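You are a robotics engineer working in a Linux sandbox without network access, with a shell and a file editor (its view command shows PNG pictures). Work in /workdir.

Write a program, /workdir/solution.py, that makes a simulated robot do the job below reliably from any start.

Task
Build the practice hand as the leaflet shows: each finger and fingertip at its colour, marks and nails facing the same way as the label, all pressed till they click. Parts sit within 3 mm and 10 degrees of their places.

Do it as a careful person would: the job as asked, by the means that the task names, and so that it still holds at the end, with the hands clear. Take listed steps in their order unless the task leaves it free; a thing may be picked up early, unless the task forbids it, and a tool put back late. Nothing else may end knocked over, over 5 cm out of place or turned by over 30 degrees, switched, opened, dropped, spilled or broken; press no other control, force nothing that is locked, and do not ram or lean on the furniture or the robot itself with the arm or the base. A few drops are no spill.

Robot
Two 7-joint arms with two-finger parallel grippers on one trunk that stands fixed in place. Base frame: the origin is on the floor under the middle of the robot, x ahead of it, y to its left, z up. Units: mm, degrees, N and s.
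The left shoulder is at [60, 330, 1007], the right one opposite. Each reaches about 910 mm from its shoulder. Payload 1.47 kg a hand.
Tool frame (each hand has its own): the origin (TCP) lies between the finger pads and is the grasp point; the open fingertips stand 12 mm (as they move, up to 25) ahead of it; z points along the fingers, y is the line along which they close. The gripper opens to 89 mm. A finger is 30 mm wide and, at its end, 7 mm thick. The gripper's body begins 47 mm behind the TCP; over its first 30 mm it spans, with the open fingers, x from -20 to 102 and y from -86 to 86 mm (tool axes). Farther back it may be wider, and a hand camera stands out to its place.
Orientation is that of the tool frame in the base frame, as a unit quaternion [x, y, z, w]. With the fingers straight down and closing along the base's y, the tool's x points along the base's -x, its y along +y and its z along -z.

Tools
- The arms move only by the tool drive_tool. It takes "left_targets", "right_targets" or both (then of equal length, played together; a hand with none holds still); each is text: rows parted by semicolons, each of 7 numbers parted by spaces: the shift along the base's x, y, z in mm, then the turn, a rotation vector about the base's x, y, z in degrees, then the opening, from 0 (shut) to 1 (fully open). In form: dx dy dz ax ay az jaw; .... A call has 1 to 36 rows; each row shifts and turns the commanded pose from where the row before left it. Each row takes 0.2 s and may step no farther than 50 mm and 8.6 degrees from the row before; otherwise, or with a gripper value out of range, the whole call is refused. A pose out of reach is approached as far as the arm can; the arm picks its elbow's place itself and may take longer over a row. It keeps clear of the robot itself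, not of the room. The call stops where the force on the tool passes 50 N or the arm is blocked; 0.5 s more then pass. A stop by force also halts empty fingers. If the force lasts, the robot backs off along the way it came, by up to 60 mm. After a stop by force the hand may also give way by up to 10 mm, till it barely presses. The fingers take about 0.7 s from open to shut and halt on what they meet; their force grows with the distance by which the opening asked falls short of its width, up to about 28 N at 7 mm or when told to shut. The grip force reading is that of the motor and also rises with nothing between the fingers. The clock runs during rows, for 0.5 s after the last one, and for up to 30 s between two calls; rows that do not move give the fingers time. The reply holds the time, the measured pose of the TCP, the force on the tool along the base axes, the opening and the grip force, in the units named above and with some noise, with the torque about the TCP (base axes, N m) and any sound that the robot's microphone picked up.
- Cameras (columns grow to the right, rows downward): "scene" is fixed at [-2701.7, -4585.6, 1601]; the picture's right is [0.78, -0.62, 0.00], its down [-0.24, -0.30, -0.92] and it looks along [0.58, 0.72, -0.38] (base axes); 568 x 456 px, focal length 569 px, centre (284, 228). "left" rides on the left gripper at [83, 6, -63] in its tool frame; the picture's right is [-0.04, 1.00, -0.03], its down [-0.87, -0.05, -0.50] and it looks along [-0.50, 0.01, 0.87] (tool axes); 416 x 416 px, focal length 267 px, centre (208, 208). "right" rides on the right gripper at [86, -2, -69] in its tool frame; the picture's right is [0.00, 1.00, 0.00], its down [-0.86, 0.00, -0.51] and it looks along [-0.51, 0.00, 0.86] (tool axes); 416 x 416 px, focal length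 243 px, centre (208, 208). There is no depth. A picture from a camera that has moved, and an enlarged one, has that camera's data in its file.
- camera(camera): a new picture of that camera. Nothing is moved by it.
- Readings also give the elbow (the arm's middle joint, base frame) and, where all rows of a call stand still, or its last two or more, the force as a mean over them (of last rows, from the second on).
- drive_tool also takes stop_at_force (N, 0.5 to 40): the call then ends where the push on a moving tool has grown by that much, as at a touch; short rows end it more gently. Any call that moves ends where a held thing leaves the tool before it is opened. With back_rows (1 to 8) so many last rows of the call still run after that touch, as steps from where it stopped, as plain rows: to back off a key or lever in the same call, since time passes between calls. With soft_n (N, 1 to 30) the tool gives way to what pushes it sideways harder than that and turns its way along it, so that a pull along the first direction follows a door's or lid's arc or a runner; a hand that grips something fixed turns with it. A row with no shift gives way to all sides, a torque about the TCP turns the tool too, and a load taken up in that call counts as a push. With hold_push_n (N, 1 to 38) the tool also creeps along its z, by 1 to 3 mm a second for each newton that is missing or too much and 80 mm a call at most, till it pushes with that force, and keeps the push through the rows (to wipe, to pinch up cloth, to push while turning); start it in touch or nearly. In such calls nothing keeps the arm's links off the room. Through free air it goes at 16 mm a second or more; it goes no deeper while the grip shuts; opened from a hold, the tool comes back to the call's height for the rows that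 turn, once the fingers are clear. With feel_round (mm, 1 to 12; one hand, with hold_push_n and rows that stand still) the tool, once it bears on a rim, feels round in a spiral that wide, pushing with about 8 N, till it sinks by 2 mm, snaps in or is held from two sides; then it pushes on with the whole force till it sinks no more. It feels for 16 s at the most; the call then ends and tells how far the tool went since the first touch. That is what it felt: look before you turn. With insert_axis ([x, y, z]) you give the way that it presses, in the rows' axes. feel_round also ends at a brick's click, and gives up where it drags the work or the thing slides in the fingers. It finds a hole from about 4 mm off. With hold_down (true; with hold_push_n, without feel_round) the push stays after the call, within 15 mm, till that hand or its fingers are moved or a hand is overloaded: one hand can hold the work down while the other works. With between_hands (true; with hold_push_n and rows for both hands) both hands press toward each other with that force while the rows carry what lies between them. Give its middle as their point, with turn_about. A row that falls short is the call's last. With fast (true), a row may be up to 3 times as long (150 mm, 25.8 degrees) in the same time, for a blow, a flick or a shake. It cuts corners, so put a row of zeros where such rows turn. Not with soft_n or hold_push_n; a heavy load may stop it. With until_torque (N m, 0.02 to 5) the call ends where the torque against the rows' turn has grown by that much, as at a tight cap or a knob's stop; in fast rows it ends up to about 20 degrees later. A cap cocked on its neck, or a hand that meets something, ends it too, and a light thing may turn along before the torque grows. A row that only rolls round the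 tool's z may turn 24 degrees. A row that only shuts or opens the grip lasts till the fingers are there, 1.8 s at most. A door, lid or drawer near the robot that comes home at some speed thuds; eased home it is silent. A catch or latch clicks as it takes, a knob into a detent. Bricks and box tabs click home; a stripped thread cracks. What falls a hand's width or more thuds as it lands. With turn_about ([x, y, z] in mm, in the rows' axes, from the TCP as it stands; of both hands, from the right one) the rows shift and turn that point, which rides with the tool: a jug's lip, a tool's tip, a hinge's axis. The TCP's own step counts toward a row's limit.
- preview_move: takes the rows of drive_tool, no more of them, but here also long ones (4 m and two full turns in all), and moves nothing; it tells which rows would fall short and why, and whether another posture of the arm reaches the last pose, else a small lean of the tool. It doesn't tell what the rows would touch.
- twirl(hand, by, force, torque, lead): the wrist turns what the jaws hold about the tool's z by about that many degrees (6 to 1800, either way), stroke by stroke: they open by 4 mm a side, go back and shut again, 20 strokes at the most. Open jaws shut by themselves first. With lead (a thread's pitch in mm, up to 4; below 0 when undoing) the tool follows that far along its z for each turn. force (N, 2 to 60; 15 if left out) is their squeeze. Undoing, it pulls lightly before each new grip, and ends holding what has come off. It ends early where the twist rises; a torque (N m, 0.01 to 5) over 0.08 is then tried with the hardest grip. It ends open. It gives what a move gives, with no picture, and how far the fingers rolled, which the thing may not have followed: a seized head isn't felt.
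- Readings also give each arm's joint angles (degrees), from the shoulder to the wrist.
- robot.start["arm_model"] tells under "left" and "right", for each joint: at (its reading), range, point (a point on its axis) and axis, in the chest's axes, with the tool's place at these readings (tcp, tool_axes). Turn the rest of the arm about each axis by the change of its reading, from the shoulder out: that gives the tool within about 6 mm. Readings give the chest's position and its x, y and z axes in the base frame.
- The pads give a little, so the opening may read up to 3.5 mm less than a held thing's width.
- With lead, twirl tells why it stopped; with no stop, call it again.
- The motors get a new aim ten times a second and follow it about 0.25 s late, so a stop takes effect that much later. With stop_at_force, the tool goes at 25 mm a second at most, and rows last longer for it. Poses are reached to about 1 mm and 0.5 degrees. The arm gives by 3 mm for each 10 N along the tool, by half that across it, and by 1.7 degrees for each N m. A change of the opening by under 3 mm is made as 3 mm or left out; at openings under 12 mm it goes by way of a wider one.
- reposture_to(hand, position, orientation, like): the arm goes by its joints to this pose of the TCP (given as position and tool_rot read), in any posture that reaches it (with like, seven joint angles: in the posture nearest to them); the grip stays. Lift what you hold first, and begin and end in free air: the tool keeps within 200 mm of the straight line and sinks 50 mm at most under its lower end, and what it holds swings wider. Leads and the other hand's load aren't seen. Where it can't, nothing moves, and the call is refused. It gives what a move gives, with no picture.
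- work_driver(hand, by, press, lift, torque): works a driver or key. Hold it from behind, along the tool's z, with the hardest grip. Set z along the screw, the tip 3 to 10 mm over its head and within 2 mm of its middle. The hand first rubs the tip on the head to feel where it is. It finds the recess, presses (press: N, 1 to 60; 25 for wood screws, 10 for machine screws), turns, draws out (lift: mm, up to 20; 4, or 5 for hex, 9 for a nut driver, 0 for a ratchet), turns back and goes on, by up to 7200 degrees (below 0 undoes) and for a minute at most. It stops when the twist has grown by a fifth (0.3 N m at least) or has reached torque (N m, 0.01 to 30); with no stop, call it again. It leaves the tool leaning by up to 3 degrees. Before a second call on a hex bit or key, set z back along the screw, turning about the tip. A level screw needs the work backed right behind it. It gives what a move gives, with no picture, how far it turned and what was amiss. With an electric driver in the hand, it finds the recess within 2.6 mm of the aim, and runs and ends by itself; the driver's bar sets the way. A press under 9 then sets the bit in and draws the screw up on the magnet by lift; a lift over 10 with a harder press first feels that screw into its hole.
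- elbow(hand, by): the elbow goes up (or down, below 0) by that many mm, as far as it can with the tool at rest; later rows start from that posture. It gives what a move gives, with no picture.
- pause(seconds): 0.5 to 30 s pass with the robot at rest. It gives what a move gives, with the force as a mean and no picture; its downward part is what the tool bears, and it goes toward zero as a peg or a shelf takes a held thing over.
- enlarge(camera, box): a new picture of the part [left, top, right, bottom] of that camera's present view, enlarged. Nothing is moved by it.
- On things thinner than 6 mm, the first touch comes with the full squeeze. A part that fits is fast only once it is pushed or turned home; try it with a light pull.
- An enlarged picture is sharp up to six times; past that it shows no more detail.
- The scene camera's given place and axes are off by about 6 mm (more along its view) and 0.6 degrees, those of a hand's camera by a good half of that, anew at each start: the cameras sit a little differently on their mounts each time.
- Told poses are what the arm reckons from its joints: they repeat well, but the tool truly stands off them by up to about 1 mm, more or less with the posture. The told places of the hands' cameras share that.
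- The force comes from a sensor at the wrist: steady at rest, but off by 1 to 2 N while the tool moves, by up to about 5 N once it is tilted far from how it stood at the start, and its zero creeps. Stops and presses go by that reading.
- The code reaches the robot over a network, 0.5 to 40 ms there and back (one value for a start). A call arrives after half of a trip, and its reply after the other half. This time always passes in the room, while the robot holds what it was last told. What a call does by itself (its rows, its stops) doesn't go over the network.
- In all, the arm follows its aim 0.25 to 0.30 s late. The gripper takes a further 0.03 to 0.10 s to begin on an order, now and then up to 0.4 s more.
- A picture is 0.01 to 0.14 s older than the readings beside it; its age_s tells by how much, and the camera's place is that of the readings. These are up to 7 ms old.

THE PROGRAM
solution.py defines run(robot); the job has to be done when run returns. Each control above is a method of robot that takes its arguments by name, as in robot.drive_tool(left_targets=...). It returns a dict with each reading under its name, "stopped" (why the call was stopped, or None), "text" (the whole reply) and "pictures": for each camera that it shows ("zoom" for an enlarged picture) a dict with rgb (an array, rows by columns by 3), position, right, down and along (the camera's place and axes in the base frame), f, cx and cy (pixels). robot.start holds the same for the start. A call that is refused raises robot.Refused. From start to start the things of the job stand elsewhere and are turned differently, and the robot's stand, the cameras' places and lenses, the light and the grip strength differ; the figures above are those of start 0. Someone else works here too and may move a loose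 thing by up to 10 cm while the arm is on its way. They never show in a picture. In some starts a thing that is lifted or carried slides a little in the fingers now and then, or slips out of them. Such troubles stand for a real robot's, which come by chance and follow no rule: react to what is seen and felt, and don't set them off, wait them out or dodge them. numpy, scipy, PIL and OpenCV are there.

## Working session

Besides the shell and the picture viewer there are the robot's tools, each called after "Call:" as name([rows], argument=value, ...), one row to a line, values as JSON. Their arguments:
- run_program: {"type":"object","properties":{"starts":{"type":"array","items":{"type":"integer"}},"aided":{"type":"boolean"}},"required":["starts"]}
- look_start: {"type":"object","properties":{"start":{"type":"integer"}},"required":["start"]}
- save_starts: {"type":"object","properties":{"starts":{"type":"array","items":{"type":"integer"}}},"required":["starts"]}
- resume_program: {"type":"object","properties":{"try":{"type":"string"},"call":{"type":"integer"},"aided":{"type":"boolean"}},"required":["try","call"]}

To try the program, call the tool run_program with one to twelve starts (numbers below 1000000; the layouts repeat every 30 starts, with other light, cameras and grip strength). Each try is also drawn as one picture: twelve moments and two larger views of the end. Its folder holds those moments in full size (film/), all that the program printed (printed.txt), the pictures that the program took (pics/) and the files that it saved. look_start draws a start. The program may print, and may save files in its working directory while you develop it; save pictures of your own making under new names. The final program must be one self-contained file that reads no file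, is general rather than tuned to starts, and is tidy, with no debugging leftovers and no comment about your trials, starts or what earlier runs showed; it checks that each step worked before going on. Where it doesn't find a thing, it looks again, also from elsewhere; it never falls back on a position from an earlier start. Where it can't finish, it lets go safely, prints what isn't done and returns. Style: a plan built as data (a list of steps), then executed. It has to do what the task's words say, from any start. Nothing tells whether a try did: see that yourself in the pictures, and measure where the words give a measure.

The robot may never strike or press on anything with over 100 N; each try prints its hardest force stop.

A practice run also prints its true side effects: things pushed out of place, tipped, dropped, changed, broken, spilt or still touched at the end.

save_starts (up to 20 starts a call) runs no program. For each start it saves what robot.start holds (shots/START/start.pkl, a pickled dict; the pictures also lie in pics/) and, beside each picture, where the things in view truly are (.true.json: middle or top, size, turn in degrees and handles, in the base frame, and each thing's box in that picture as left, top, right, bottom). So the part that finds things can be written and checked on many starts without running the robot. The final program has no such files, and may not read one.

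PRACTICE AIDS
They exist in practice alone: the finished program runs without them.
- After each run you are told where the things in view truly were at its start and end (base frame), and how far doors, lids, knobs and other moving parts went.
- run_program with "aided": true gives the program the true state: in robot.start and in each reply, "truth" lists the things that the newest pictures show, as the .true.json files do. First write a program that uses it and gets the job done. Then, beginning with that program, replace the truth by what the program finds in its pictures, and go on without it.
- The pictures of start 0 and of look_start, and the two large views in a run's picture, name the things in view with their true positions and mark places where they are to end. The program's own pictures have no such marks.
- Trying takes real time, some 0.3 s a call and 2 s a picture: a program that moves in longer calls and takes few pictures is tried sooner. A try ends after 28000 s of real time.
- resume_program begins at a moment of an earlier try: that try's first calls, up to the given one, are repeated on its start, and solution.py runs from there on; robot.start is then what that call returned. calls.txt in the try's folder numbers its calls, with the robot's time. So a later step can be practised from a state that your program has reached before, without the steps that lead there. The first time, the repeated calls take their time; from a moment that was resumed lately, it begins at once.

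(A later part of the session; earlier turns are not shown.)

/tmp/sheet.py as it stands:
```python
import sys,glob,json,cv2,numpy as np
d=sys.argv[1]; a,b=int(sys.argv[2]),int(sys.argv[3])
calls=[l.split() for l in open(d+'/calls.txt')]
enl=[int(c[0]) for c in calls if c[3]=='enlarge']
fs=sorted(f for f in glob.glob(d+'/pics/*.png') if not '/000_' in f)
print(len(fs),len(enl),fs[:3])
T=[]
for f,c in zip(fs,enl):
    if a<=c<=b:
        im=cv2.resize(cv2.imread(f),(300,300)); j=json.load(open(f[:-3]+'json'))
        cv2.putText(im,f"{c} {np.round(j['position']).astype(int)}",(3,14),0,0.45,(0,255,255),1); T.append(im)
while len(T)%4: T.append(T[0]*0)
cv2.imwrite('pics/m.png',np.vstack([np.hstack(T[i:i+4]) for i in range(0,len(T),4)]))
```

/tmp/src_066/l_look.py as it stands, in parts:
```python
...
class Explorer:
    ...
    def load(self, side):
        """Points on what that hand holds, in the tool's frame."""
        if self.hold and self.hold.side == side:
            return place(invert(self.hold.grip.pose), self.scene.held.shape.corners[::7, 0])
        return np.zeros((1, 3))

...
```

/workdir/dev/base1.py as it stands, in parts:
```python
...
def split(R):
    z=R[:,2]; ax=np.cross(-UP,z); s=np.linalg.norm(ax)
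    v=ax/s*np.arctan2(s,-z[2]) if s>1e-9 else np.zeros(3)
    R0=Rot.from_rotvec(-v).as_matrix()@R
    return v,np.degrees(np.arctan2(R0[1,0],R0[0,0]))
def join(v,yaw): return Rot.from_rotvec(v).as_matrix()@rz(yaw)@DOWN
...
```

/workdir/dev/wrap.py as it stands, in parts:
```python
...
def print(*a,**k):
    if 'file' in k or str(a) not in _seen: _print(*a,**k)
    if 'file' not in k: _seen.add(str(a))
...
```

Call:
run_program(starts=[324,325,326,327,328,329,330,331,332,333,334,335])

```text
start 324: the program ran to its end; ended at 1342 s after 559 calls; force stops 1, the hardest at 50 N; side effects: none; picture: runs/068_start324/film.png
truly, at the start (base frame, mm): practice hand stand middle [615.0, 125.0, 781.0], turned -99.0 degrees; plastic palm middle [568.0, 365.0, 780.0], turned 107.0 degrees; plastic thumb middle [757.0, -1.0, 767.0], turned -171.0 degrees; plastic index finger middle [673.0, -30.0, 800.0], turned -83.0 degrees; plastic long finger middle [697.0, -228.0, 805.0], turned -83.0 degrees; plastic ring finger middle [679.0, -79.0, 802.0], turned -87.0 degrees; plastic little finger middle [661.0, -139.0, 772.0], turned -3.0 degrees; red fingertip middle [634.0, -86.0, 772.0], turned -67.0 degrees; yellow fingertip middle [621.0, -146.0, 772.0], turned -39.0 degrees; teal fingertip middle [590.0, -12.0, 781.0], turned 87.0 degrees; purple fingertip middle [611.0, -189.0, 781.0], turned -83.0 degrees; pink fingertip middle [633.0, -255.0, 772.0], turned 61.0 degrees; grey parts board middle [547.0, 321.0, 767.0], turned -90.0 degrees; pink parts board middle [645.0, -134.0, 767.0], turned -83.0 degrees
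truly, at the end (base frame, mm): practice hand stand middle [615.0, 126.0, 781.0], turned -97.0 degrees; plastic palm middle [617.0, 142.0, 838.0], turned -97.0 degrees; plastic thumb middle [624.0, 193.0, 865.0], turned -100.0 degrees; plastic index finger middle [620.0, 160.0, 917.0], turned -97.0 degrees; plastic long finger middle [617.0, 138.0, 922.0], turned -99.0 degrees; plastic ring finger middle [614.0, 115.0, 919.0], turned -96.0 degrees; plastic little finger middle [611.0, 92.0, 912.0], turned -99.0 degrees; red fingertip middle [623.0, 193.0, 902.0], turned -101.0 degrees; yellow fingertip middle [619.0, 161.0, 962.0], turned -99.0 degrees; teal fingertip middle [616.0, 138.0, 971.0], turned -98.0 degrees; purple fingertip middle [613.0, 115.0, 966.0], turned -98.0 degrees; pink fingertip middle [611.0, 93.0, 951.0], turned -98.0 degrees; practice hand leaflet middle [503.0, 683.0, 890.0], turned -77.0 degrees; grey parts board middle [547.0, 321.0, 767.0], turned -90.0 degrees
truly, parts that move: acetone pump slides from 0 (shut) to 8 (open) mm: -0 at the start, -0 to -0 on the way, -0 at the end
palm: it has shifted in the grip
red finger: it has shifted in the grip
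pink finger: there was no room to take it
yellow tip: it has shifted in the grip
All steps are done.

start 325: the program ran to its end; ended at 1200 s after 529 calls; force stops 0; side effects: none; picture: runs/068_start325/film.png
truly, at the start (base frame, mm): practice hand stand middle [639.0, -20.0, 775.0], turned 177.0 degrees; plastic palm middle [660.0, 175.0, 814.0], turned -164.0 degrees; plastic thumb middle [612.0, -333.0, 767.0], turned 123.0 degrees; plastic index finger middle [645.0, -158.0, 767.0], turned -30.0 degrees; plastic long finger middle [646.0, -366.0, 799.0], turned -97.0 degrees; plastic ring finger middle [665.0, -217.0, 797.0], turned -97.0 degrees; plastic little finger middle [623.0, -256.0, 767.0], turned 179.0 degrees; red fingertip middle [527.0, -189.0, 759.0], turned 123.0 degrees; yellow fingertip middle [541.0, -335.0, 766.0], turned 8.0 degrees; teal fingertip middle [564.0, -164.0, 766.0], turned -53.0 degrees; purple fingertip middle [494.0, -257.0, 760.0], turned -41.0 degrees; pink fingertip middle [545.0, -233.0, 766.0], turned 174.0 degrees; pink parts board middle [619.0, -261.0, 762.0], turned -97.0 degrees; grey parts board middle [624.0, 207.0, 761.0], turned -101.0 degrees; cotton pad middle [776.0, -363.0, 756.0], its own corners [[749.0, -331.0, 755.0], [743.0, -380.0, 755.0], [802.0, -395.0, 755.0], [808.0, -345.0, 755.0]], 100% lying open; cotton pad middle [766.0, -431.0, 755.0], its own corners [[734.0, -404.0, 755.0], [737.0, -454.0, 755.0], [798.0, -459.0, 755.0], [795.0, -408.0, 755.0]], 100% lying open
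truly, at the end (base frame, mm): practice hand stand middle [600.0, -34.0, 775.0], turned -179.0 degrees; plastic palm middle [616.0, -34.0, 832.0], turned -179.0 degrees; plastic thumb middle [667.0, -33.0, 860.0], turned -179.0 degrees; plastic index finger middle [634.0, -34.0, 912.0], turned 180.0 degrees; plastic long finger middle [611.0, -34.0, 916.0], turned -179.0 degrees; plastic ring finger middle [588.0, -34.0, 914.0], turned -178.0 degrees; plastic little finger middle [565.0, -35.0, 906.0], turned -178.0 degrees; red fingertip middle [667.0, -33.0, 896.0], turned -180.0 degrees; yellow fingertip middle [634.0, -33.0, 956.0], turned -180.0 degrees; teal fingertip middle [611.0, -34.0, 965.0], turned -178.0 degrees; purple fingertip middle [588.0, -34.0, 960.0], turned -178.0 degrees; pink fingertip middle [566.0, -34.0, 946.0], turned -179.0 degrees
truly, parts that move: acetone pump slides from 0 (shut) to 8 (open) mm: -0 at the start, -0 to -0 on the way, -0 at the end
All steps are done.

start 326: the program ran to its end; ended at 1276 s after 565 calls; force stops 0; side effects: gel brush was pushed out of place; picture: runs/068_start326/film.png
truly, at the start (base frame, mm): practice hand stand middle [593.0, 259.0, 780.0], turned 53.0 degrees; plastic palm middle [491.0, 510.0, 780.0], turned 79.0 degrees; plastic thumb middle [667.0, -102.0, 766.0], turned -72.0 degrees; plastic index finger middle [629.0, 151.0, 800.0], turned -73.0 degrees; plastic long finger middle [692.0, -39.0, 804.0], turned -72.0 degrees; plastic ring finger middle [645.0, 103.0, 802.0], turned 101.0 degrees; plastic little finger middle [748.0, 70.0, 766.0], turned 156.0 degrees; red fingertip middle [582.0, 63.0, 781.0], turned 94.0 degrees; yellow fingertip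 middle [627.0, 29.0, 771.0], turned 27.0 degrees; teal fingertip middle [658.0, -61.0, 771.0], turned 150.0 degrees; purple fingertip middle [577.0, 9.0, 771.0], turned 97.0 degrees; pink fingertip middle [584.0, 103.0, 771.0], turned -173.0 degrees; pink parts board middle [622.0, 44.0, 767.0], turned -72.0 degrees; grey parts board middle [507.0, 444.0, 766.0], turned -84.0 degrees
truly, at the end (base frame, mm): practice hand stand middle [593.0, 258.0, 780.0], turned 51.0 degrees; plastic palm middle [583.0, 246.0, 837.0], turned 51.0 degrees; plastic thumb middle [550.0, 206.0, 865.0], turned 52.0 degrees; plastic index finger middle [571.0, 231.0, 917.0], turned 50.0 degrees; plastic long finger middle [585.0, 249.0, 922.0], turned 50.0 degrees; plastic ring finger middle [600.0, 267.0, 919.0], turned 51.0 degrees; plastic little finger middle [614.0, 285.0, 912.0], turned 49.0 degrees; red fingertip middle [550.0, 206.0, 901.0], turned 50.0 degrees; yellow fingertip middle [571.0, 231.0, 962.0], turned 51.0 degrees; teal fingertip middle [586.0, 249.0, 970.0], turned 48.0 degrees; purple fingertip middle [600.0, 267.0, 965.0], turned 51.0 degrees; pink fingertip middle [615.0, 285.0, 950.0], turned 51.0 degrees; grey parts board middle [507.0, 444.0, 766.0], turned -84.0 degrees
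truly, parts that move: acetone pump slides from 0 (shut) to 8 (open) mm: -0 at the start, -0 to -0 on the way, -0 at the end
yellow finger: the yellow finger is no longer in the grip
red finger: it has shifted in the grip
All steps are done.

start 327: the program ran to its end; ended at 1264 s after 478 calls; force stops 0; side effects: none; picture: runs/068_start327/film.png
truly, at the start (base frame, mm): practice hand stand middle [680.0, 11.0, 786.0], turned -118.0 degrees; plastic palm middle [727.0, 150.0, 785.0], turned 180.0 degrees; plastic thumb middle [609.0, -358.0, 774.0], turned -29.0 degrees; plastic index finger middle [697.0, -110.0, 774.0], turned 82.0 degrees; plastic long finger middle [651.0, -302.0, 810.0], turned -85.0 degrees; plastic ring finger middle [637.0, -153.0, 807.0], turned -85.0 degrees; plastic little finger middle [670.0, -205.0, 777.0], turned 28.0 degrees; red fingertip middle [526.0, -228.0, 777.0], turned -105.0 degrees; yellow fingertip middle [568.0, -332.0, 786.0], turned 89.0 degrees; teal fingertip middle [608.0, -188.0, 777.0], turned 142.0 degrees; purple fingertip middle [573.0, -143.0, 777.0], turned -18.0 degrees; pink fingertip middle [520.0, -139.0, 777.0], turned -120.0 degrees; pink parts board middle [602.0, -206.0, 772.0], turned -85.0 degrees
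truly, at the end (base frame, mm): practice hand stand middle [654.0, 1.0, 786.0], turned -112.0 degrees; plastic palm middle [660.0, 16.0, 843.0], turned -112.0 degrees; plastic index finger middle [667.0, 33.0, 922.0], turned -113.0 degrees; plastic long finger middle [658.0, 12.0, 927.0], turned -109.0 degrees; plastic ring finger middle [649.0, -9.0, 924.0], turned -112.0 degrees; plastic little finger middle [641.0, -30.0, 917.0], turned -112.0 degrees; red fingertip middle [526.0, -228.0, 777.0], turned -105.0 degrees; teal fingertip middle [608.0, -188.0, 777.0], turned 142.0 degrees; purple fingertip middle [573.0, -143.0, 777.0], turned -18.0 degrees; pink fingertip middle [520.0, -139.0, 777.0], turned -120.0 degrees
truly, parts that move: acetone pump slides from 0 (shut) to 8 (open) mm: -0 at the start, -0 to -0 on the way, -0 at the end
teal tip: there was no room to take it
teal tip: there was no room to take it
teal tip: there was no room to take it
teal tip: there was no room to take it
teal tip: there was no room to take it
Stopped: the teal tip can be neither gripped nor pushed free. Not done: fit part teal tip, fit part yellow tip, fit part red tip, fit part pink tip, fit part purple tip, put stand back, inspect

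start 328: the program ran to its end; ended at 1433 s after 620 calls; force stops 0; side effects: none; picture: runs/068_start328/film.png
truly, at the start (base frame, mm): practice hand stand middle [666.0, -2.0, 790.0], turned -43.0 degrees; plastic palm middle [719.0, 117.0, 829.0], turned -14.0 degrees; plastic thumb middle [597.0, -231.0, 775.0], turned 143.0 degrees; plastic index finger middle [803.0, -142.0, 781.0], turned 48.0 degrees; plastic long finger middle [726.0, -353.0, 814.0], turned -8.0 degrees; plastic ring finger middle [746.0, -205.0, 811.0], turned -98.0 degrees; plastic little finger middle [710.0, -249.0, 781.0], turned -29.0 degrees; red fingertip middle [694.0, -300.0, 781.0], turned -119.0 degrees; yellow fingertip middle [637.0, -196.0, 781.0], turned 157.0 degrees; teal fingertip middle [641.0, -116.0, 781.0], turned 104.0 degrees; purple fingertip middle [663.0, -322.0, 781.0], turned 18.0 degrees; pink fingertip middle [670.0, -231.0, 781.0], turned -151.0 degrees; pink parts board middle [700.0, -249.0, 776.0], turned -98.0 degrees; grey parts board middle [744.0, 179.0, 776.0], turned -96.0 degrees
truly, at the end (base frame, mm): practice hand stand middle [647.0, -32.0, 790.0], turned -37.0 degrees; plastic palm middle [635.0, -22.0, 847.0], turned -37.0 degrees; plastic thumb middle [594.0, 9.0, 875.0], turned -37.0 degrees; plastic index finger middle [620.0, -11.0, 927.0], turned -37.0 degrees; plastic long finger middle [638.0, -25.0, 931.0], turned -34.0 degrees; plastic ring finger middle [656.0, -38.0, 929.0], turned -36.0 degrees; plastic little finger middle [675.0, -52.0, 921.0], turned -35.0 degrees; red fingertip middle [593.0, 8.0, 912.0], turned -37.0 degrees; yellow fingertip middle [619.0, -11.0, 971.0], turned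 -37.0 degrees; teal fingertip middle [638.0, -25.0, 980.0], turned -36.0 degrees; purple fingertip middle [657.0, -39.0, 975.0], turned -36.0 degrees; pink fingertip middle [675.0, -53.0, 960.0], turned -37.0 degrees
truly, parts that move: acetone pump slides from 0 (shut) to 8 (open) mm: -0 at the start, -0 to -0 on the way, -0 at the end
red finger: the grip missed it
All steps are done.

start 329: the program ran to its end; ended at 1323 s after 582 calls; force stops 0; side effects: none; picture: runs/068_start329/film.png
truly, at the start (base frame, mm): practice hand stand middle [544.0, 158.0, 782.0], turned 104.0 degrees; plastic palm middle [559.0, 412.0, 782.0], turned 39.0 degrees; plastic thumb middle [738.0, -12.0, 768.0], turned -165.0 degrees; plastic index finger middle [602.0, 26.0, 774.0], turned -17.0 degrees; plastic long finger middle [647.0, -171.0, 806.0], turned -86.0 degrees; plastic ring finger middle [637.0, -21.0, 804.0], turned -86.0 degrees; plastic little finger middle [673.0, -73.0, 774.0], turned -172.0 degrees; red fingertip middle [540.0, -99.0, 773.0], turned 33.0 degrees; yellow fingertip middle [593.0, -186.0, 773.0], turned -53.0 degrees; teal fingertip middle [511.0, 11.0, 773.0], turned -81.0 degrees; purple fingertip middle [571.0, -137.0, 773.0], turned -150.0 degrees; pink fingertip middle [581.0, -100.0, 773.0], turned -30.0 degrees; grey parts board middle [532.0, 367.0, 768.0], turned -92.0 degrees; pink parts board middle [601.0, -74.0, 769.0], turned -86.0 degrees; practice nail middle [712.0, 286.0, 770.0], turned -63.0 degrees; practice nail middle [738.0, 365.0, 770.0], turned -127.0 degrees
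truly, at the end (base frame, mm): practice hand stand middle [544.0, 157.0, 782.0], turned 103.0 degrees; plastic palm middle [548.0, 142.0, 839.0], turned 103.0 degrees; plastic thumb middle [559.0, 92.0, 867.0], turned 104.0 degrees; plastic index finger middle [552.0, 124.0, 919.0], turned 102.0 degrees; plastic long finger middle [547.0, 146.0, 923.0], turned 103.0 degrees; plastic ring finger middle [541.0, 168.0, 921.0], turned 105.0 degrees; plastic little finger middle [536.0, 191.0, 913.0], turned 104.0 degrees; red fingertip middle [560.0, 92.0, 903.0], turned 103.0 degrees; yellow fingertip middle [552.0, 124.0, 963.0], turned 103.0 degrees; teal fingertip middle [547.0, 146.0, 972.0], turned 104.0 degrees; purple fingertip middle [541.0, 169.0, 967.0], turned 104.0 degrees; pink fingertip middle [536.0, 191.0, 952.0], turned 103.0 degrees; grey parts board middle [532.0, 367.0, 768.0], turned -92.0 degrees; practice hand leaflet middle [463.0, 708.0, 892.0], turned -83.0 degrees
red finger: the red finger is no longer in the grip
pink finger: the pads met something on their way down
All steps are done.

start 330: the program ran to its end; ended at 1386 s after 601 calls; force stops 0; side effects: none; picture: runs/068_start330/film.png
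truly, at the start (base frame, mm): practice hand stand middle [629.0, 219.0, 780.0], turned 90.0 degrees; plastic palm middle [688.0, 431.0, 779.0], turned -30.0 degrees; plastic thumb middle [564.0, 17.0, 771.0], turned -12.0 degrees; plastic index finger middle [645.0, 23.0, 771.0], turned -11.0 degrees; plastic long finger middle [658.0, -174.0, 803.0], turned -78.0 degrees; plastic ring finger middle [673.0, -19.0, 801.0], turned -80.0 degrees; plastic little finger middle [636.0, -43.0, 771.0], turned 144.0 degrees; red fingertip middle [599.0, -85.0, 780.0], turned 99.0 degrees; yellow fingertip middle [607.0, 4.0, 771.0], turned 18.0 degrees; teal fingertip middle [566.0, -137.0, 771.0], turned -15.0 degrees; purple fingertip middle [587.0, -102.0, 771.0], turned 153.0 degrees; pink fingertip middle [576.0, -47.0, 780.0], turned 83.0 degrees; pink parts board middle [636.0, -71.0, 766.0], turned -88.0 degrees; grey parts board middle [625.0, 433.0, 766.0], turned -65.0 degrees
truly, at the end (base frame, mm): practice hand stand middle [629.0, 220.0, 780.0], turned 91.0 degrees; plastic palm middle [629.0, 204.0, 837.0], turned 91.0 degrees; plastic thumb middle [630.0, 153.0, 864.0], turned 91.0 degrees; plastic index finger middle [630.0, 186.0, 916.0], turned 90.0 degrees; plastic long finger middle [629.0, 209.0, 921.0], turned 91.0 degrees; plastic ring finger middle [629.0, 232.0, 918.0], turned 90.0 degrees; plastic little finger middle [629.0, 255.0, 911.0], turned 90.0 degrees; red fingertip middle [630.0, 153.0, 901.0], turned 90.0 degrees; yellow fingertip middle [630.0, 185.0, 961.0], turned 89.0 degrees; teal fingertip middle [630.0, 208.0, 970.0], turned 91.0 degrees; purple fingertip middle [629.0, 232.0, 965.0], turned 92.0 degrees; pink fingertip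 middle [629.0, 254.0, 950.0], turned 91.0 degrees
yellow finger: there was no room to take it
All steps are done.

start 331: the program ran to its end; ended at 1363 s after 587 calls; force stops 0; side effects: none; picture: runs/068_start331/film.png
truly, at the start (base frame, mm): practice hand stand middle [607.0, 75.0, 785.0], turned -157.0 degrees; plastic palm middle [572.0, 364.0, 784.0], turned -26.0 degrees; plastic thumb middle [515.0, -56.0, 776.0], turned 49.0 degrees; plastic index finger middle [657.0, -77.0, 776.0], turned -9.0 degrees; plastic long finger middle [643.0, -268.0, 809.0], turned -85.0 degrees; plastic ring finger middle [630.0, -119.0, 806.0], turned -92.0 degrees; plastic little finger middle [664.0, -154.0, 776.0], turned -151.0 degrees; red fingertip middle [583.0, -125.0, 776.0], turned 158.0 degrees; yellow fingertip middle [577.0, -291.0, 776.0], turned -130.0 degrees; teal fingertip middle [608.0, -264.0, 776.0], turned 124.0 degrees; purple fingertip middle [594.0, -85.0, 776.0], turned -1.0 degrees; pink fingertip middle [475.0, -227.0, 770.0], turned -177.0 degrees; grey parts board middle [619.0, 306.0, 771.0], turned -87.0 degrees; pink parts board middle [594.0, -172.0, 771.0], turned -85.0 degrees; gel brush middle [731.0, -47.0, 766.0], turned -89.0 degrees
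truly, at the end (base frame, mm): practice hand stand middle [607.0, 75.0, 785.0], turned -157.0 degrees; plastic palm middle [622.0, 81.0, 842.0], turned -157.0 degrees; plastic thumb middle [669.0, 101.0, 869.0], turned -156.0 degrees; plastic index finger middle [639.0, 89.0, 921.0], turned -156.0 degrees; plastic long finger middle [618.0, 79.0, 926.0], turned -157.0 degrees; plastic ring finger middle [597.0, 70.0, 923.0], turned -156.0 degrees; plastic little finger middle [576.0, 61.0, 916.0], turned -156.0 degrees; red fingertip middle [669.0, 102.0, 906.0], turned -157.0 degrees; yellow fingertip middle [639.0, 89.0, 966.0], turned -156.0 degrees; teal fingertip middle [618.0, 80.0, 975.0], turned -155.0 degrees; purple fingertip middle [596.0, 71.0, 970.0], turned -157.0 degrees; pink fingertip middle [576.0, 62.0, 955.0], turned -156.0 degrees; practice hand leaflet middle [580.0, 650.0, 894.0], turned -90.0 degrees
truly, parts that move: acetone pump slides from 0 (shut) to 8 (open) mm: -0 at the start, -0 to -0 on the way, -0 at the end
All steps are done.

start 332: the program ran to its end; ended at 1039 s after 440 calls; force stops 0; side effects: none; picture: runs/068_start332/film.png
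truly, at the start (base frame, mm): practice hand stand middle [635.0, 9.0, 792.0], turned -111.0 degrees; plastic palm middle [665.0, 180.0, 831.0], turned 109.0 degrees; plastic thumb middle [729.0, -315.0, 782.0], turned 42.0 degrees; plastic index finger middle [687.0, -157.0, 812.0], turned 87.0 degrees; plastic long finger middle [690.0, -107.0, 816.0], turned 87.0 degrees; plastic ring finger middle [678.0, -307.0, 814.0], turned -88.0 degrees; plastic little finger middle [684.0, -207.0, 806.0], turned -93.0 degrees; red fingertip middle [609.0, -170.0, 793.0], turned 93.0 degrees; yellow fingertip middle [662.0, -383.0, 777.0], turned -84.0 degrees; teal fingertip middle [566.0, -182.0, 783.0], turned -65.0 degrees; purple fingertip middle [573.0, -256.0, 783.0], turned -164.0 degrees; pink fingertip middle [575.0, -126.0, 783.0], turned -146.0 degrees; grey parts board middle [691.0, 202.0, 778.0], turned -78.0 degrees; pink parts board middle [644.0, -205.0, 779.0], turned -93.0 degrees
truly, at the end (base frame, mm): practice hand stand middle [635.0, 9.0, 792.0], turned -111.0 degrees; plastic palm middle [641.0, 24.0, 849.0], turned -111.0 degrees; plastic thumb middle [659.0, 72.0, 877.0], turned -111.0 degrees; plastic index finger middle [647.0, 41.0, 929.0], turned -111.0 degrees; plastic long finger middle [639.0, 20.0, 933.0], turned -111.0 degrees; plastic ring finger middle [631.0, -2.0, 931.0], turned -110.0 degrees; plastic little finger middle [622.0, -23.0, 923.0], turned -114.0 degrees; red fingertip middle [659.0, 72.0, 913.0], turned -110.0 degrees; yellow fingertip middle [647.0, 42.0, 973.0], turned -111.0 degrees; teal fingertip middle [639.0, 20.0, 982.0], turned -109.0 degrees; purple fingertip middle [630.0, -2.0, 977.0], turned -110.0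 degrees; pink fingertip middle [622.0, -23.0, 962.0], turned -112.0 degrees
teal tip: it has shifted in the grip
All steps are done.

start 333: the program ran to its end; ended at 1259 s after 556 calls; force stops 0; side effects: none; picture: runs/068_start333/film.png
truly, at the start (base frame, mm): practice hand stand middle [614.0, -6.0, 786.0], turned 80.0 degrees; plastic palm middle [656.0, 244.0, 786.0], turned -128.0 degrees; plastic thumb middle [596.0, -294.0, 778.0], turned -15.0 degrees; plastic index finger middle [713.0, -154.0, 777.0], turned 83.0 degrees; plastic long finger middle [600.0, -356.0, 810.0], turned 80.0 degrees; plastic ring finger middle [647.0, -214.0, 808.0], turned -114.0 degrees; plastic little finger middle [708.0, -271.0, 772.0], turned -101.0 degrees; red fingertip middle [562.0, -207.0, 787.0], turned -78.0 degrees; yellow fingertip middle [484.0, -369.0, 771.0], turned -122.0 degrees; teal fingertip middle [565.0, -145.0, 777.0], turned -75.0 degrees; purple fingertip middle [518.0, -200.0, 777.0], turned -117.0 degrees; pink fingertip middle [544.0, -253.0, 777.0], turned -120.0 degrees; pink parts board middle [593.0, -249.0, 773.0], turned -108.0 degrees
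truly, at the end (base frame, mm): practice hand stand middle [614.0, -7.0, 786.0], turned 79.0 degrees; plastic palm middle [611.0, -22.0, 843.0], turned 79.0 degrees; plastic thumb middle [601.0, -73.0, 871.0], turned 81.0 degrees; plastic index finger middle [608.0, -41.0, 923.0], turned 80.0 degrees; plastic long finger middle [612.0, -18.0, 927.0], turned 79.0 degrees; plastic ring finger middle [616.0, 5.0, 925.0], turned 78.0 degrees; plastic little finger middle [621.0, 27.0, 917.0], turned 79.0 degrees; red fingertip middle [602.0, -73.0, 907.0], turned 78.0 degrees; yellow fingertip middle [608.0, -41.0, 967.0], turned 78.0 degrees; teal fingertip middle [612.0, -18.0, 976.0], turned 79.0 degrees; purple fingertip middle [617.0, 5.0, 971.0], turned 79.0 degrees; pink fingertip middle [621.0, 27.0, 956.0], turned 81.0 degrees
truly, parts that move: acetone pump slides from 0 (shut) to 8 (open) mm: -0 at the start, -0 to -0 on the way, -0 at the end
yellow tip: the yellow tip is no longer in the grip
All steps are done.

start 334: the program ran to its end; ended at 1430 s after 600 calls; force stops 0; side effects: none; picture: runs/068_start334/film.png
truly, at the start (base frame, mm): practice hand stand middle [541.0, 75.0, 791.0], turned 48.0 degrees; plastic palm middle [763.0, 304.0, 785.0], turned -152.0 degrees; plastic thumb middle [565.0, -275.0, 782.0], turned 113.0 degrees; plastic index finger middle [580.0, -129.0, 809.0], turned -96.0 degrees; plastic long finger middle [622.0, -103.0, 815.0], turned 60.0 degrees; plastic ring finger middle [505.0, -261.0, 811.0], turned -115.0 degrees; plastic little finger middle [607.0, -196.0, 782.0], turned 137.0 degrees; red fingertip middle [564.0, -32.0, 782.0], turned -142.0 degrees; yellow fingertip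 middle [528.0, -148.0, 782.0], turned 114.0 degrees; teal fingertip middle [469.0, -236.0, 782.0], turned 24.0 degrees; purple fingertip middle [486.0, -178.0, 791.0], turned 73.0 degrees; pink fingertip middle [513.0, -63.0, 782.0], turned -171.0 degrees; pink parts board middle [538.0, -172.0, 777.0], turned -119.0 degrees; grey parts board middle [644.0, 306.0, 777.0], turned -99.0 degrees; gel brush middle [726.0, -61.0, 772.0], turned -107.0 degrees; cotton pad middle [700.0, -346.0, 771.0], its own corners [[671.0, -315.0, 770.0], [669.0, -366.0, 770.0], [729.0, -377.0, 770.0], [731.0, -326.0, 770.0]], 100% lying open
truly, at the end (base frame, mm): practice hand stand middle [540.0, 75.0, 791.0], turned 47.0 degrees; plastic palm middle [530.0, 63.0, 848.0], turned 46.0 degrees; plastic thumb middle [494.0, 26.0, 875.0], turned 47.0 degrees; plastic index finger middle [517.0, 50.0, 927.0], turned 46.0 degrees; plastic long finger middle [533.0, 66.0, 932.0], turned 46.0 degrees; plastic ring finger middle [548.0, 83.0, 929.0], turned 46.0 degrees; plastic little finger middle [564.0, 100.0, 922.0], turned 46.0 degrees; red fingertip middle [494.0, 26.0, 912.0], turned 45.0 degrees; yellow fingertip middle [517.0, 49.0, 972.0], turned 48.0 degrees; teal fingertip middle [533.0, 66.0, 981.0], turned 46.0 degrees; purple fingertip middle [549.0, 84.0, 976.0], turned 46.0 degrees; pink fingertip middle [565.0, 100.0, 960.0], turned 46.0 degrees
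yellow tip: the yellow tip is no longer in the grip
All steps are done.

start 335: the program ran to its end; ended at 1239 s after 536 calls; force stops 0; side effects: none; picture: runs/068_start335/film.png
truly, at the start (base frame, mm): practice hand stand middle [609.0, 174.0, 782.0], turned -156.0 degrees; plastic palm middle [643.0, 391.0, 781.0], turned 110.0 degrees; plastic thumb middle [528.0, -130.0, 773.0], turned -31.0 degrees; plastic index finger middle [691.0, -51.0, 773.0], turned -139.0 degrees; plastic long finger middle [613.0, -258.0, 806.0], turned 82.0 degrees; plastic ring finger middle [648.0, -113.0, 803.0], turned 80.0 degrees; plastic little finger middle [684.0, -139.0, 773.0], turned -18.0 degrees; red fingertip middle [546.0, -204.0, 782.0], turned 88.0 degrees; yellow fingertip middle [507.0, -202.0, 773.0], turned -131.0 degrees; teal fingertip middle [617.0, -81.0, 773.0], turned -137.0 degrees; purple fingertip middle [573.0, -67.0, 782.0], turned -113.0 degrees; pink fingertip middle [572.0, -159.0, 773.0], turned 84.0 degrees; grey parts board middle [625.0, 358.0, 768.0], turned -99.0 degrees; gel brush middle [739.0, 48.0, 763.0], turned -99.0 degrees; pink parts board middle [598.0, -152.0, 768.0], turned -104.0 degrees
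truly, at the end (base frame, mm): practice hand stand middle [609.0, 174.0, 782.0], turned -155.0 degrees; plastic palm middle [623.0, 181.0, 839.0], turned -155.0 degrees; plastic thumb middle [670.0, 202.0, 866.0], turned -155.0 degrees; plastic index finger middle [640.0, 189.0, 918.0], turned -155.0 degrees; plastic long finger middle [619.0, 179.0, 923.0], turned -155.0 degrees; plastic ring finger middle [598.0, 170.0, 920.0], turned -155.0 degrees; plastic little finger middle [577.0, 160.0, 913.0], turned -156.0 degrees; red fingertip middle [670.0, 203.0, 903.0], turned -155.0 degrees; yellow fingertip middle [640.0, 189.0, 963.0], turned -155.0 degrees; teal fingertip middle [619.0, 180.0, 972.0], turned -156.0 degrees; purple fingertip middle [598.0, 170.0, 966.0], turned -155.0 degrees; pink fingertip middle [577.0, 160.0, 952.0], turned -155.0 degrees
truly, parts that move: acetone pump slides from 0 (shut) to 8 (open) mm: -0 at the start, -0 to -0 on the way, -0 at the end
All steps are done.
```

```bash
cd /workdir && cat > /tmp/zs.py <<'E'
import glob,json,numpy as np,sys
d=sys.argv[1]
calls=[l.split() for l in open(d+'/calls.txt')]
enl=[int(c[0]) for c in calls if c[3]=='enlarge']
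fs=sorted(f for f in glob.glob(d+'/pics/*.json') if not '/000_' in f)
print(' '.join(f"{c}:{json.load(open(f))['position'][2]:.0f}" for f,c in zip(fs,enl)))
E
python3 /tmp/zs.py runs/068_start327; cat dev/wrap.py | head -120; cat dev/res.py
```

```text
8:1180 10:1191 12:1183 14:1195 17:1093 19:1094 21:1093 23:1109 26:1012 28:1012 30:1011 32:1011 34:1011 36:1012 48:1011 50:1013 52:1013 54:1012 56:1012 58:1011 60:1012 62:1011 64:1012 71:893 77:807 81:960 83:954 101:1093 103:1093 106:1050 112:962 116:1004 118:999 129:989 135:918 139:1109 141:1062 150:914 156:859 160:898 167:835 173:789 177:1003 179:958 186:1055 188:1054 191:980 197:909 201:1098 203:1052 215:853 221:810 225:988 227:942 235:1046 237:1046 241:912 247:847 252:992 254:946 266:910 272:852 277:873 283:939 289:896 298:861 300:816 307:1047 309:1048 312:952 318:882 322:1072 324:1026 335:971 341:910 345:1099 347:1053 359:1019 361:1019 363:1020 365:1019 367:1012 369:1012 371:1010 374:1016 376:1017 378:1017 383:1018 385:1012 387:1012 389:1012 392:1013 394:1012 396:1014 398:1015 400:1012 402:1013 404:1011 414:1011 416:1012 418:1012 421:1012 423:1013 425:1012 427:1013 429:1012 431:1012 433:1012 443:1012 445:1013 447:1011 450:1008 452:1009 454:1008 456:1008 458:1013 460:1013 462:1012 465:1009 467:1008 469:1008 471:1008 473:1012 475:1012 477:1012


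# ================= DEV WRAPPER
import pickle, time, traceback, os, resource
_print=print; _seen=set()
def print(*a,**k):
    if 'file' in k or str(a) not in _seen: _print(*a,**k)
    if 'file' not in k: _seen.add(str(a))
np.set_printoptions(precision=1,suppress=True,linewidth=200)
Arms.force=lambda s,side: np.array(s.reading[side+'_wrist_force'])
_L=open('log.txt','w'); _TR=open('trace.txt','w'); _B=[None]; _N=[0,0]
def log(*a): print('%5.0f c%d'%(_B[0].arms.reading['t'],_N[1]),*a,file=_L,flush=True)
def _p(T): return 'None' if T is None else '%s z%s yaw%.0f'%(T[:3,3],(T[:3,2]*100).round().astype(int),bearing(T[:3,0]))
def _d(A,B): D=invert(A)@B; return 'd%s r%s'%(D[:3,3],rotvec(D[:3,:3]))
def _wrap(cls,name,after=None,before=None):
    f=getattr(cls,name)
    def g(self,*a,**k):
        b=before(self,*a,**k) if before else None
        r=f(self,*a,**k)
        if after: after(self,r,b,*a,**k)
        return r
    g.__name__=name; setattr(cls,name,g)
class _Count:
    def __init__(s,r): s.r=r; s.start=r.start; s.Refused=r.Refused
    def __getattr__(s,n):
        def g(**k):
            try: r=getattr(s.r,n)(**k)
            except s.Refused as e: log('   REFUSED',n,str(e)[:200],np.round(k.get('like',0))); raise
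            _N[1]+=1
            h=[l for l in r['text'].splitlines() if 'heard' in l or 'reach' in l]
            if h: log('   !',str(h)[:200])
            if n in('drive_tool','reposture_to'):
                sd='left' if 'left_targets' in k or k.get('hand')=='left' else 'right'
                print(_N[1],n[:5],sd,r[sd+'_position'],np.round(r[sd+'_joint angles']).astype(int),r[sd+'_wrist_force'],r[sd+'_opening'],file=_TR,flush=True)
            if n=='reposture_to' and _N[1]>8: log('   REPOSTURE',np.round(k['like']).astype(int),'got',np.round(r[sd+'_joint angles']).astype(int),r[sd+'_position'],r['stopped'] or '')
            if n=='enlarge': _T.clear(); _T.update({t['name']:t for t in (r.get('truth') or []) if isinstance(t,dict) and 'name' in t})
            if n=='drive_tool' and r['stopped'] and k.get('stop_at_force')!=3.5: log('   STOP',k.get('stop_at_force'),r['stopped'][:150])
            return r
        return g
_T={}
_TN={'rack':'pink parts board','stand':'practice hand stand','palm':'plastic palm','red finger':'plastic thumb','yellow finger':'plastic index finger','teal finger':'plastic long finger','purple finger':'plastic ring finger','pink finger':'plastic little finger',**{c+' tip':c+' fingertip' for c in COLOURS}}
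def _err(th,T):
    t=_T.get(_TN.get(th.name))
    try: return '' if t is None or T is None or th.kind=='stand' else 'err%s'%(point(T,th.shape.middle)-t['centre']).round().astype(int)
    except Exception: return ''
def _init(self,r,b,robot): _B[0]=self; self.arms.robot=_Count(robot)
_wrap(Explorer,'__init__',_init)
def _state():
    B=_B[0]; S=B.scene
    return dict(table=S.table,things={n:(t.pose,t.fitted) for n,t in S.things.items()},held=S.held and S.held.name,hold=B.hold and (B.hold.side,B.hold.grip.pose,B.hold.grip.width),
        clutter=S.clutter.astype(np.int16),litter=cv2.imencode('.png',np.maximum(S.litter,S.brushes).astype(np.uint8))[1],inland=(S.inland[0,0],S.inland[100,0],S.inland[0,100]),white=B.white,correction=B.arms.correction,mount=B.arms.mount,busy=B.busy,call=_N[1],jaw=B.arms.jaw,
        lens={s:(v.f,v.centre) for s,v in B.arms.lens.items()})
def _pic(self,v,b,*a):
    _N[0]+=1; v.n=_N[0]
    d=dict(side=v.side,tool=v.tool,opening=v.opening,pic=dict(rgb=v.rgb,f=v.f,cx=v.centre[0]+.5,cy=v.centre[1]+.5,position=v.told[:3,3],along=v.told[:3,2],right=v.told[:3,0]))
    d['truth']=dict(_T)
    if _B[0].scene: d['state']=_state()
    pickle.dump(d,open('v%03d.pkl'%v.n,'wb'))
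_wrap(Arms,'picture',_pic)
_wrap(Scene,'accept',lambda s,r,b,th,T,q,l: log('  see v%d'%_N[0],th.name,'%.2f'%q,'' if r else 'REJECTED',_d(b,T) if b is not None and T is not None else _p(T),_err(th,T)),lambda s,th,T,q,l: th.pose)
_wrap(Scene,'settle',lambda s,r,b,th,T,*a,**k: th is s.held and log('  inhand v%d %.2f'%(_N[0],r[1]),_d(T,r[0]),_err(th,r[0])))
_wrap(Scene,'refine',lambda s,r,b,base,v: log('  refine',base.name,_d(b,base.pose)),lambda s,base,v: base.pose)
def _lean(T): return 'lean %.0f'%norm(lean_and_yaw(T)[0])
_wrap(Route,'first_grip',lambda s,r,b,*a: log(' grip',r[0],'w%.0f'%r[1].width,_lean(s.stops[0]@r[1].pose),'twist %.0f'%twist(r[0],s.stops[0]@r[1].pose),'padend',point(r[1].pose,25*UP),'total %.1f'%(s.take[0]+s.onward).min()))
_wrap(Route,'next_stop',lambda s,r,b,side,g,*a: log(' next',r[0],_p(r[1]),_lean(r[1]@g.pose),'twist %.0f'%twist(side,r[1]@g.pose),'cam','low' if (r[1]@g.pose)[2,0]<0 else 'high'))
_wrap(Builder,'feel_down',lambda s,r,b,side,T,**k: log('  feel',None if r is None else round(r,1),k,'off',(s.arms.tool(side)-T)[:3,3],'F',s.arms.force(side)))
_wrap(Arms,'set_jaw',lambda s,r,b,side,o: log('  jaw %.0f -> %.1f'%(o,r),'F',s.force(side)))
_wrap(Arms,'drive',lambda s,r,b,side,*a,**k: ('hold_push_n' in k or r and 'stop_at_force' not in k) and log('  push',k.get('hold_push_n'),r or '','moved',(s.tool(side)-b)[:3,3],'%.1fdeg'%apart(b,s.tool(side))[1],'F',s.force(side),'op',s.opening(side)),lambda s,side,*a,**k: s.tool(side))
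_wrap(Explorer,'unwinding',lambda s,r,b,*a: r[1]<=0 and log('   UNWIND spare %.0f'%r[1],s.arms.tool(s.busy)[:3,3]))
_wrap(Explorer,'hunt',None,lambda s,th,c: log(' HUNT',th.name,c))
_wrap(Builder,'fit_part',lambda s,r,b,n: log('DONE',n),lambda s,n: (log('PART',n),pickle.dump(_state(),open('s_%s.pkl'%n.replace(' ','_'),'wb'))))
_wrap(Builder,'push',lambda s,r,b,k: log(' PUSHED',k.thing.name,k.by,k.thing.middle-b),lambda s,k: k.thing.middle)
_wrap(Setback,'__init__',lambda s,r,b,m: log('SETBACK',m))
_co=Builder.carry_out
def _co2(s,*a):
    try: return _co(s,*a)
    except Lost: raise
    except Exception: print(traceback.format_exc()[-900:]); raise
Builder.carry_out=_co2
_run=run
def run(robot):
    t=time.time()
    try: _run(robot)
    except Exception: print(traceback.format_exc()[-900:])
    print('real %.0fs cpu %.0fs %.0fMB'%(time.time()-t,time.process_time(),resource.getrusage(0).ru_maxrss/1e3))
def restore(robot,f):
    st=pickle.load(open(f,'rb')); st=st.get('state',st)
    B=Builder.__new__(Builder); A=B.arms=Arms.__new__(Arms); _B[0]=B; _N[1]=st['call']; _N[0]=500
    A.robot,A.reading=_Count(robot),robot.start; A.jaw=dict(st['jaw']); A.mount=st['mount']; A.correction=st['correction']; A.clicks=A.knocks=0; A.pushing=False; B.tried=[]; B.goal=None; B.dead_ends=0
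    A.lens={s:View(dict(rgb=np.zeros((416,416,3)),f=f,cx=c[0]+.5,cy=c[1]+.5,position=[0,0,0],along=[0,0,1],right=[1,0,0])) for s,(f,c) in st['lens'].items()}
    if 'left_position' not in A.reading: A.reading=A.robot.pause(seconds=.5)
    A.aim={s:A.tool(s) for s in SIDES}; B.stand_drawn_by=np.zeros(3)
    S=B.scene=Scene(st['table'])
    for n,(T,f) in st['things'].items(): S.things[n].pose,S.things[n].fitted=T,f
    S.held=st['held'] and S.things[st['held']]; S.clutter=st['clutter'].astype(np.float32)
    S.litter=cv2.imdecode(st["litter"],0).astype(np.float32)
    a,b,c=st['inland']; g=lattice(*map(range,(ZONE[1]-ZONE[0]).astype(int))).reshape(*(ZONE[1]-ZONE[0]).astype(int),2)
    S.inland=(a+g[...,0]*(b-a)/100+g[...,1]*(c-a)/100).astype(np.float32)
    B.hold=st['hold'] and Hold(st['hold'][0],Grip(*st['hold'][1:])); B.white=st['white']; B.busy=st['busy']
    return B
```

```bash
cd /workdir && python3 /tmp/sheet.py runs/068_start327 359 404
```

```text
125 125 ['runs/068_start327/pics/010_zoom.png', 'runs/068_start327/pics/013_zoom.png', 'runs/068_start327/pics/015_zoom.png']
```

View /workdir/pics/m.png

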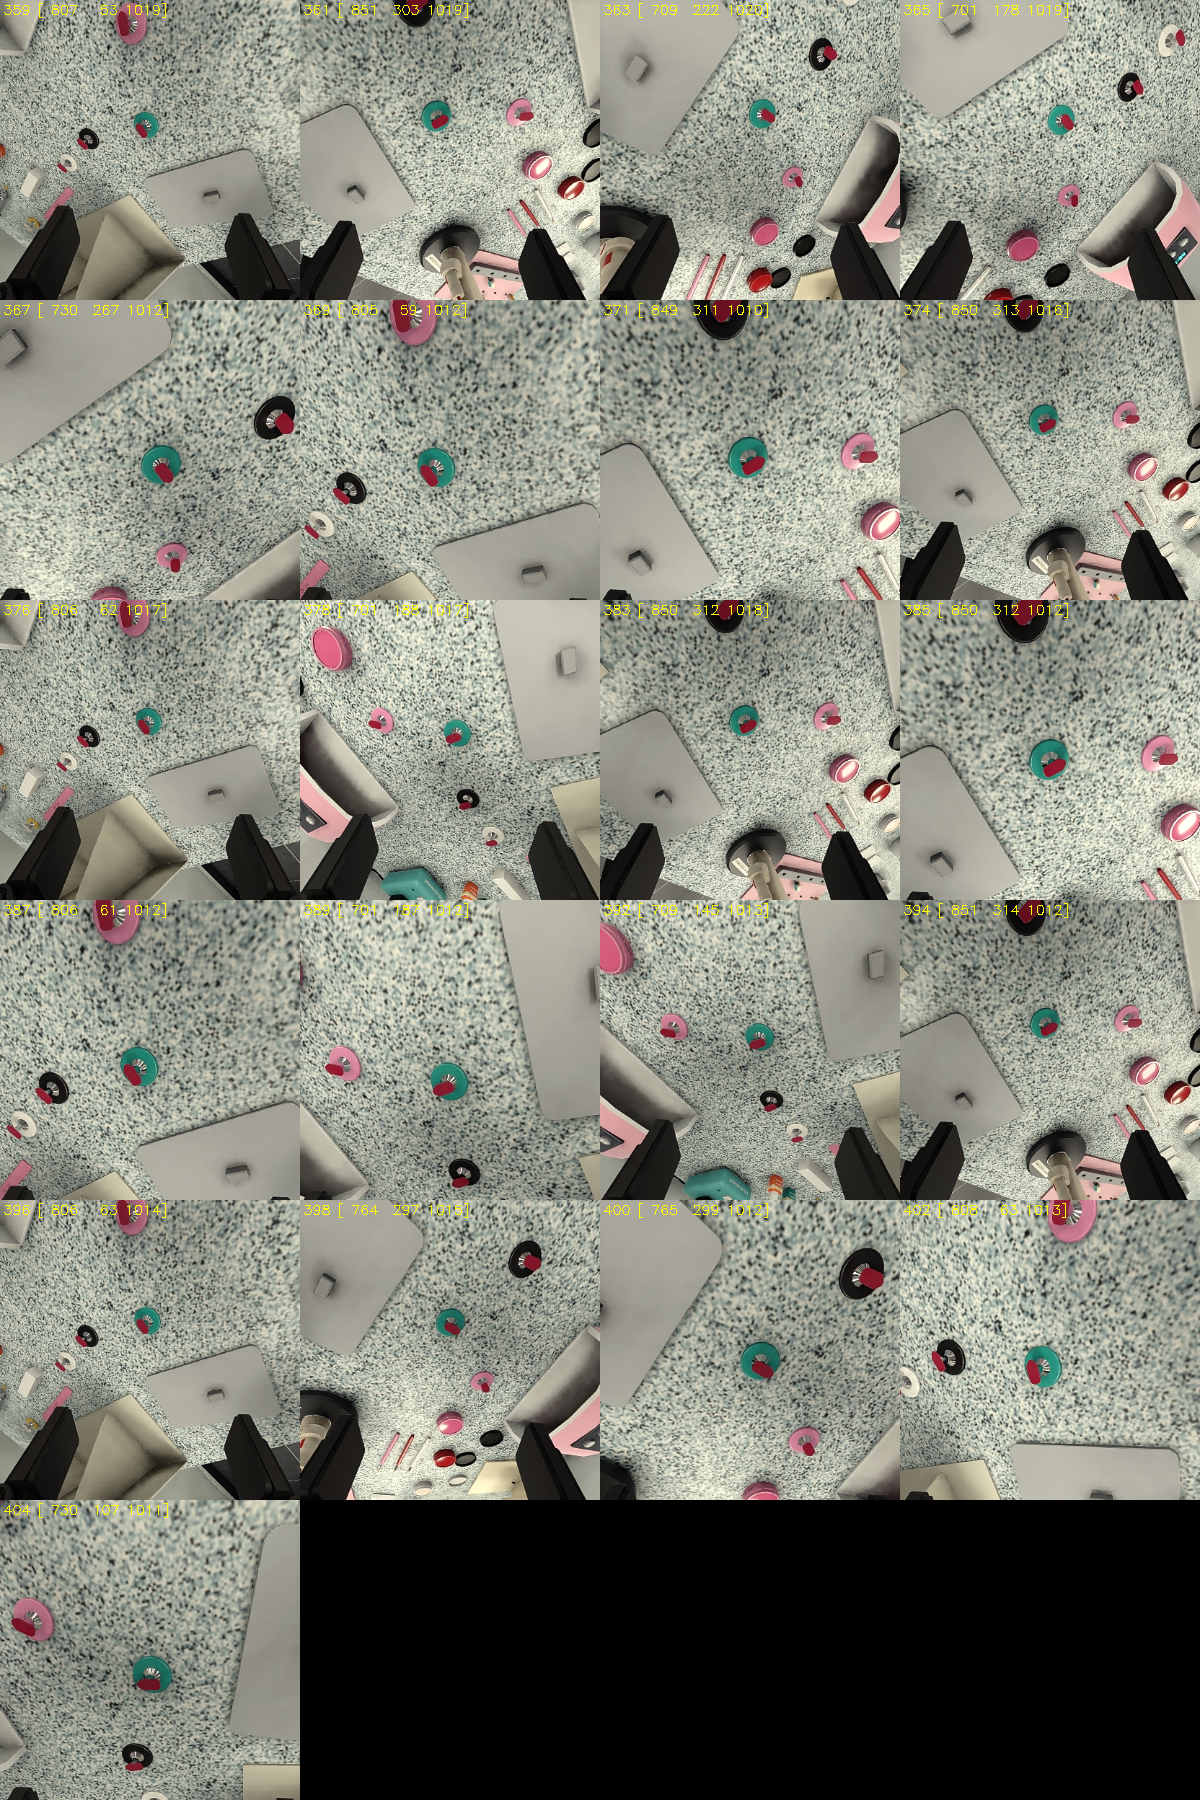

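```bash
cd /workdir && python3 /tmp/sheet.py runs/068_start327 26 71
```

```text
125 125 ['runs/068_start327/pics/010_zoom.png', 'runs/068_start327/pics/013_zoom.png', 'runs/068_start327/pics/015_zoom.png']
```

View /workdir/pics/m.png

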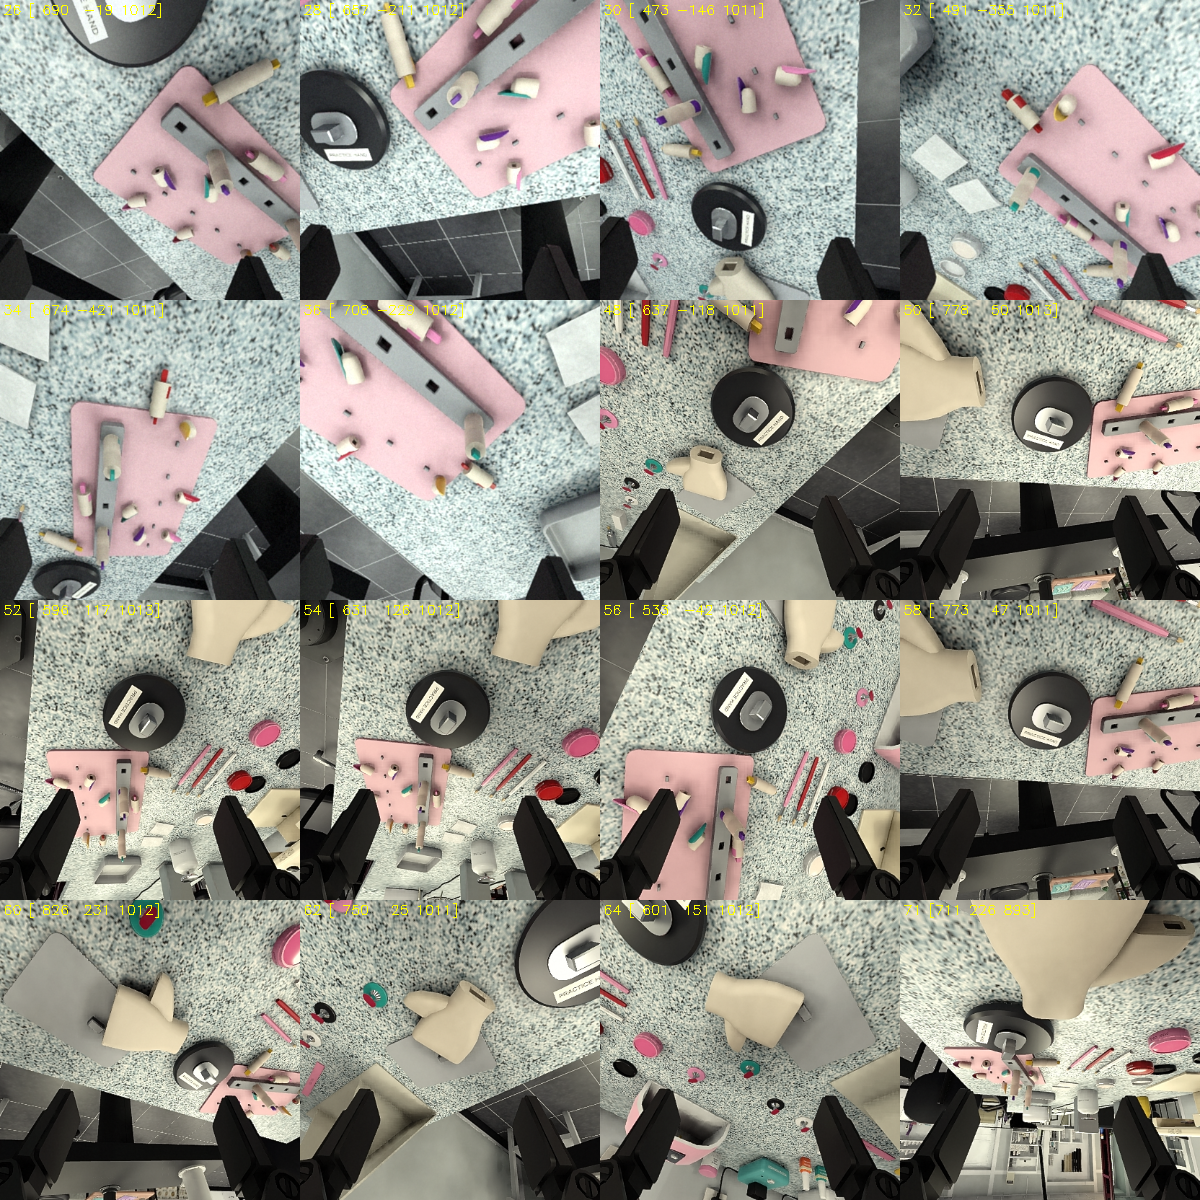

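Call:
save_starts(starts=[327,326,324,321])

```text
shots/327: start.pkl, pics/000_scene.true.json, pics/000_right.true.json, pics/000_left.true.json
shots/326: start.pkl, pics/000_scene.true.json, pics/000_right.true.json, pics/000_left.true.json
shots/324: start.pkl, pics/000_scene.true.json, pics/000_right.true.json, pics/000_left.true.json
shots/321: start.pkl, pics/000_scene.true.json, pics/000_right.true.json, pics/000_left.true.json
```

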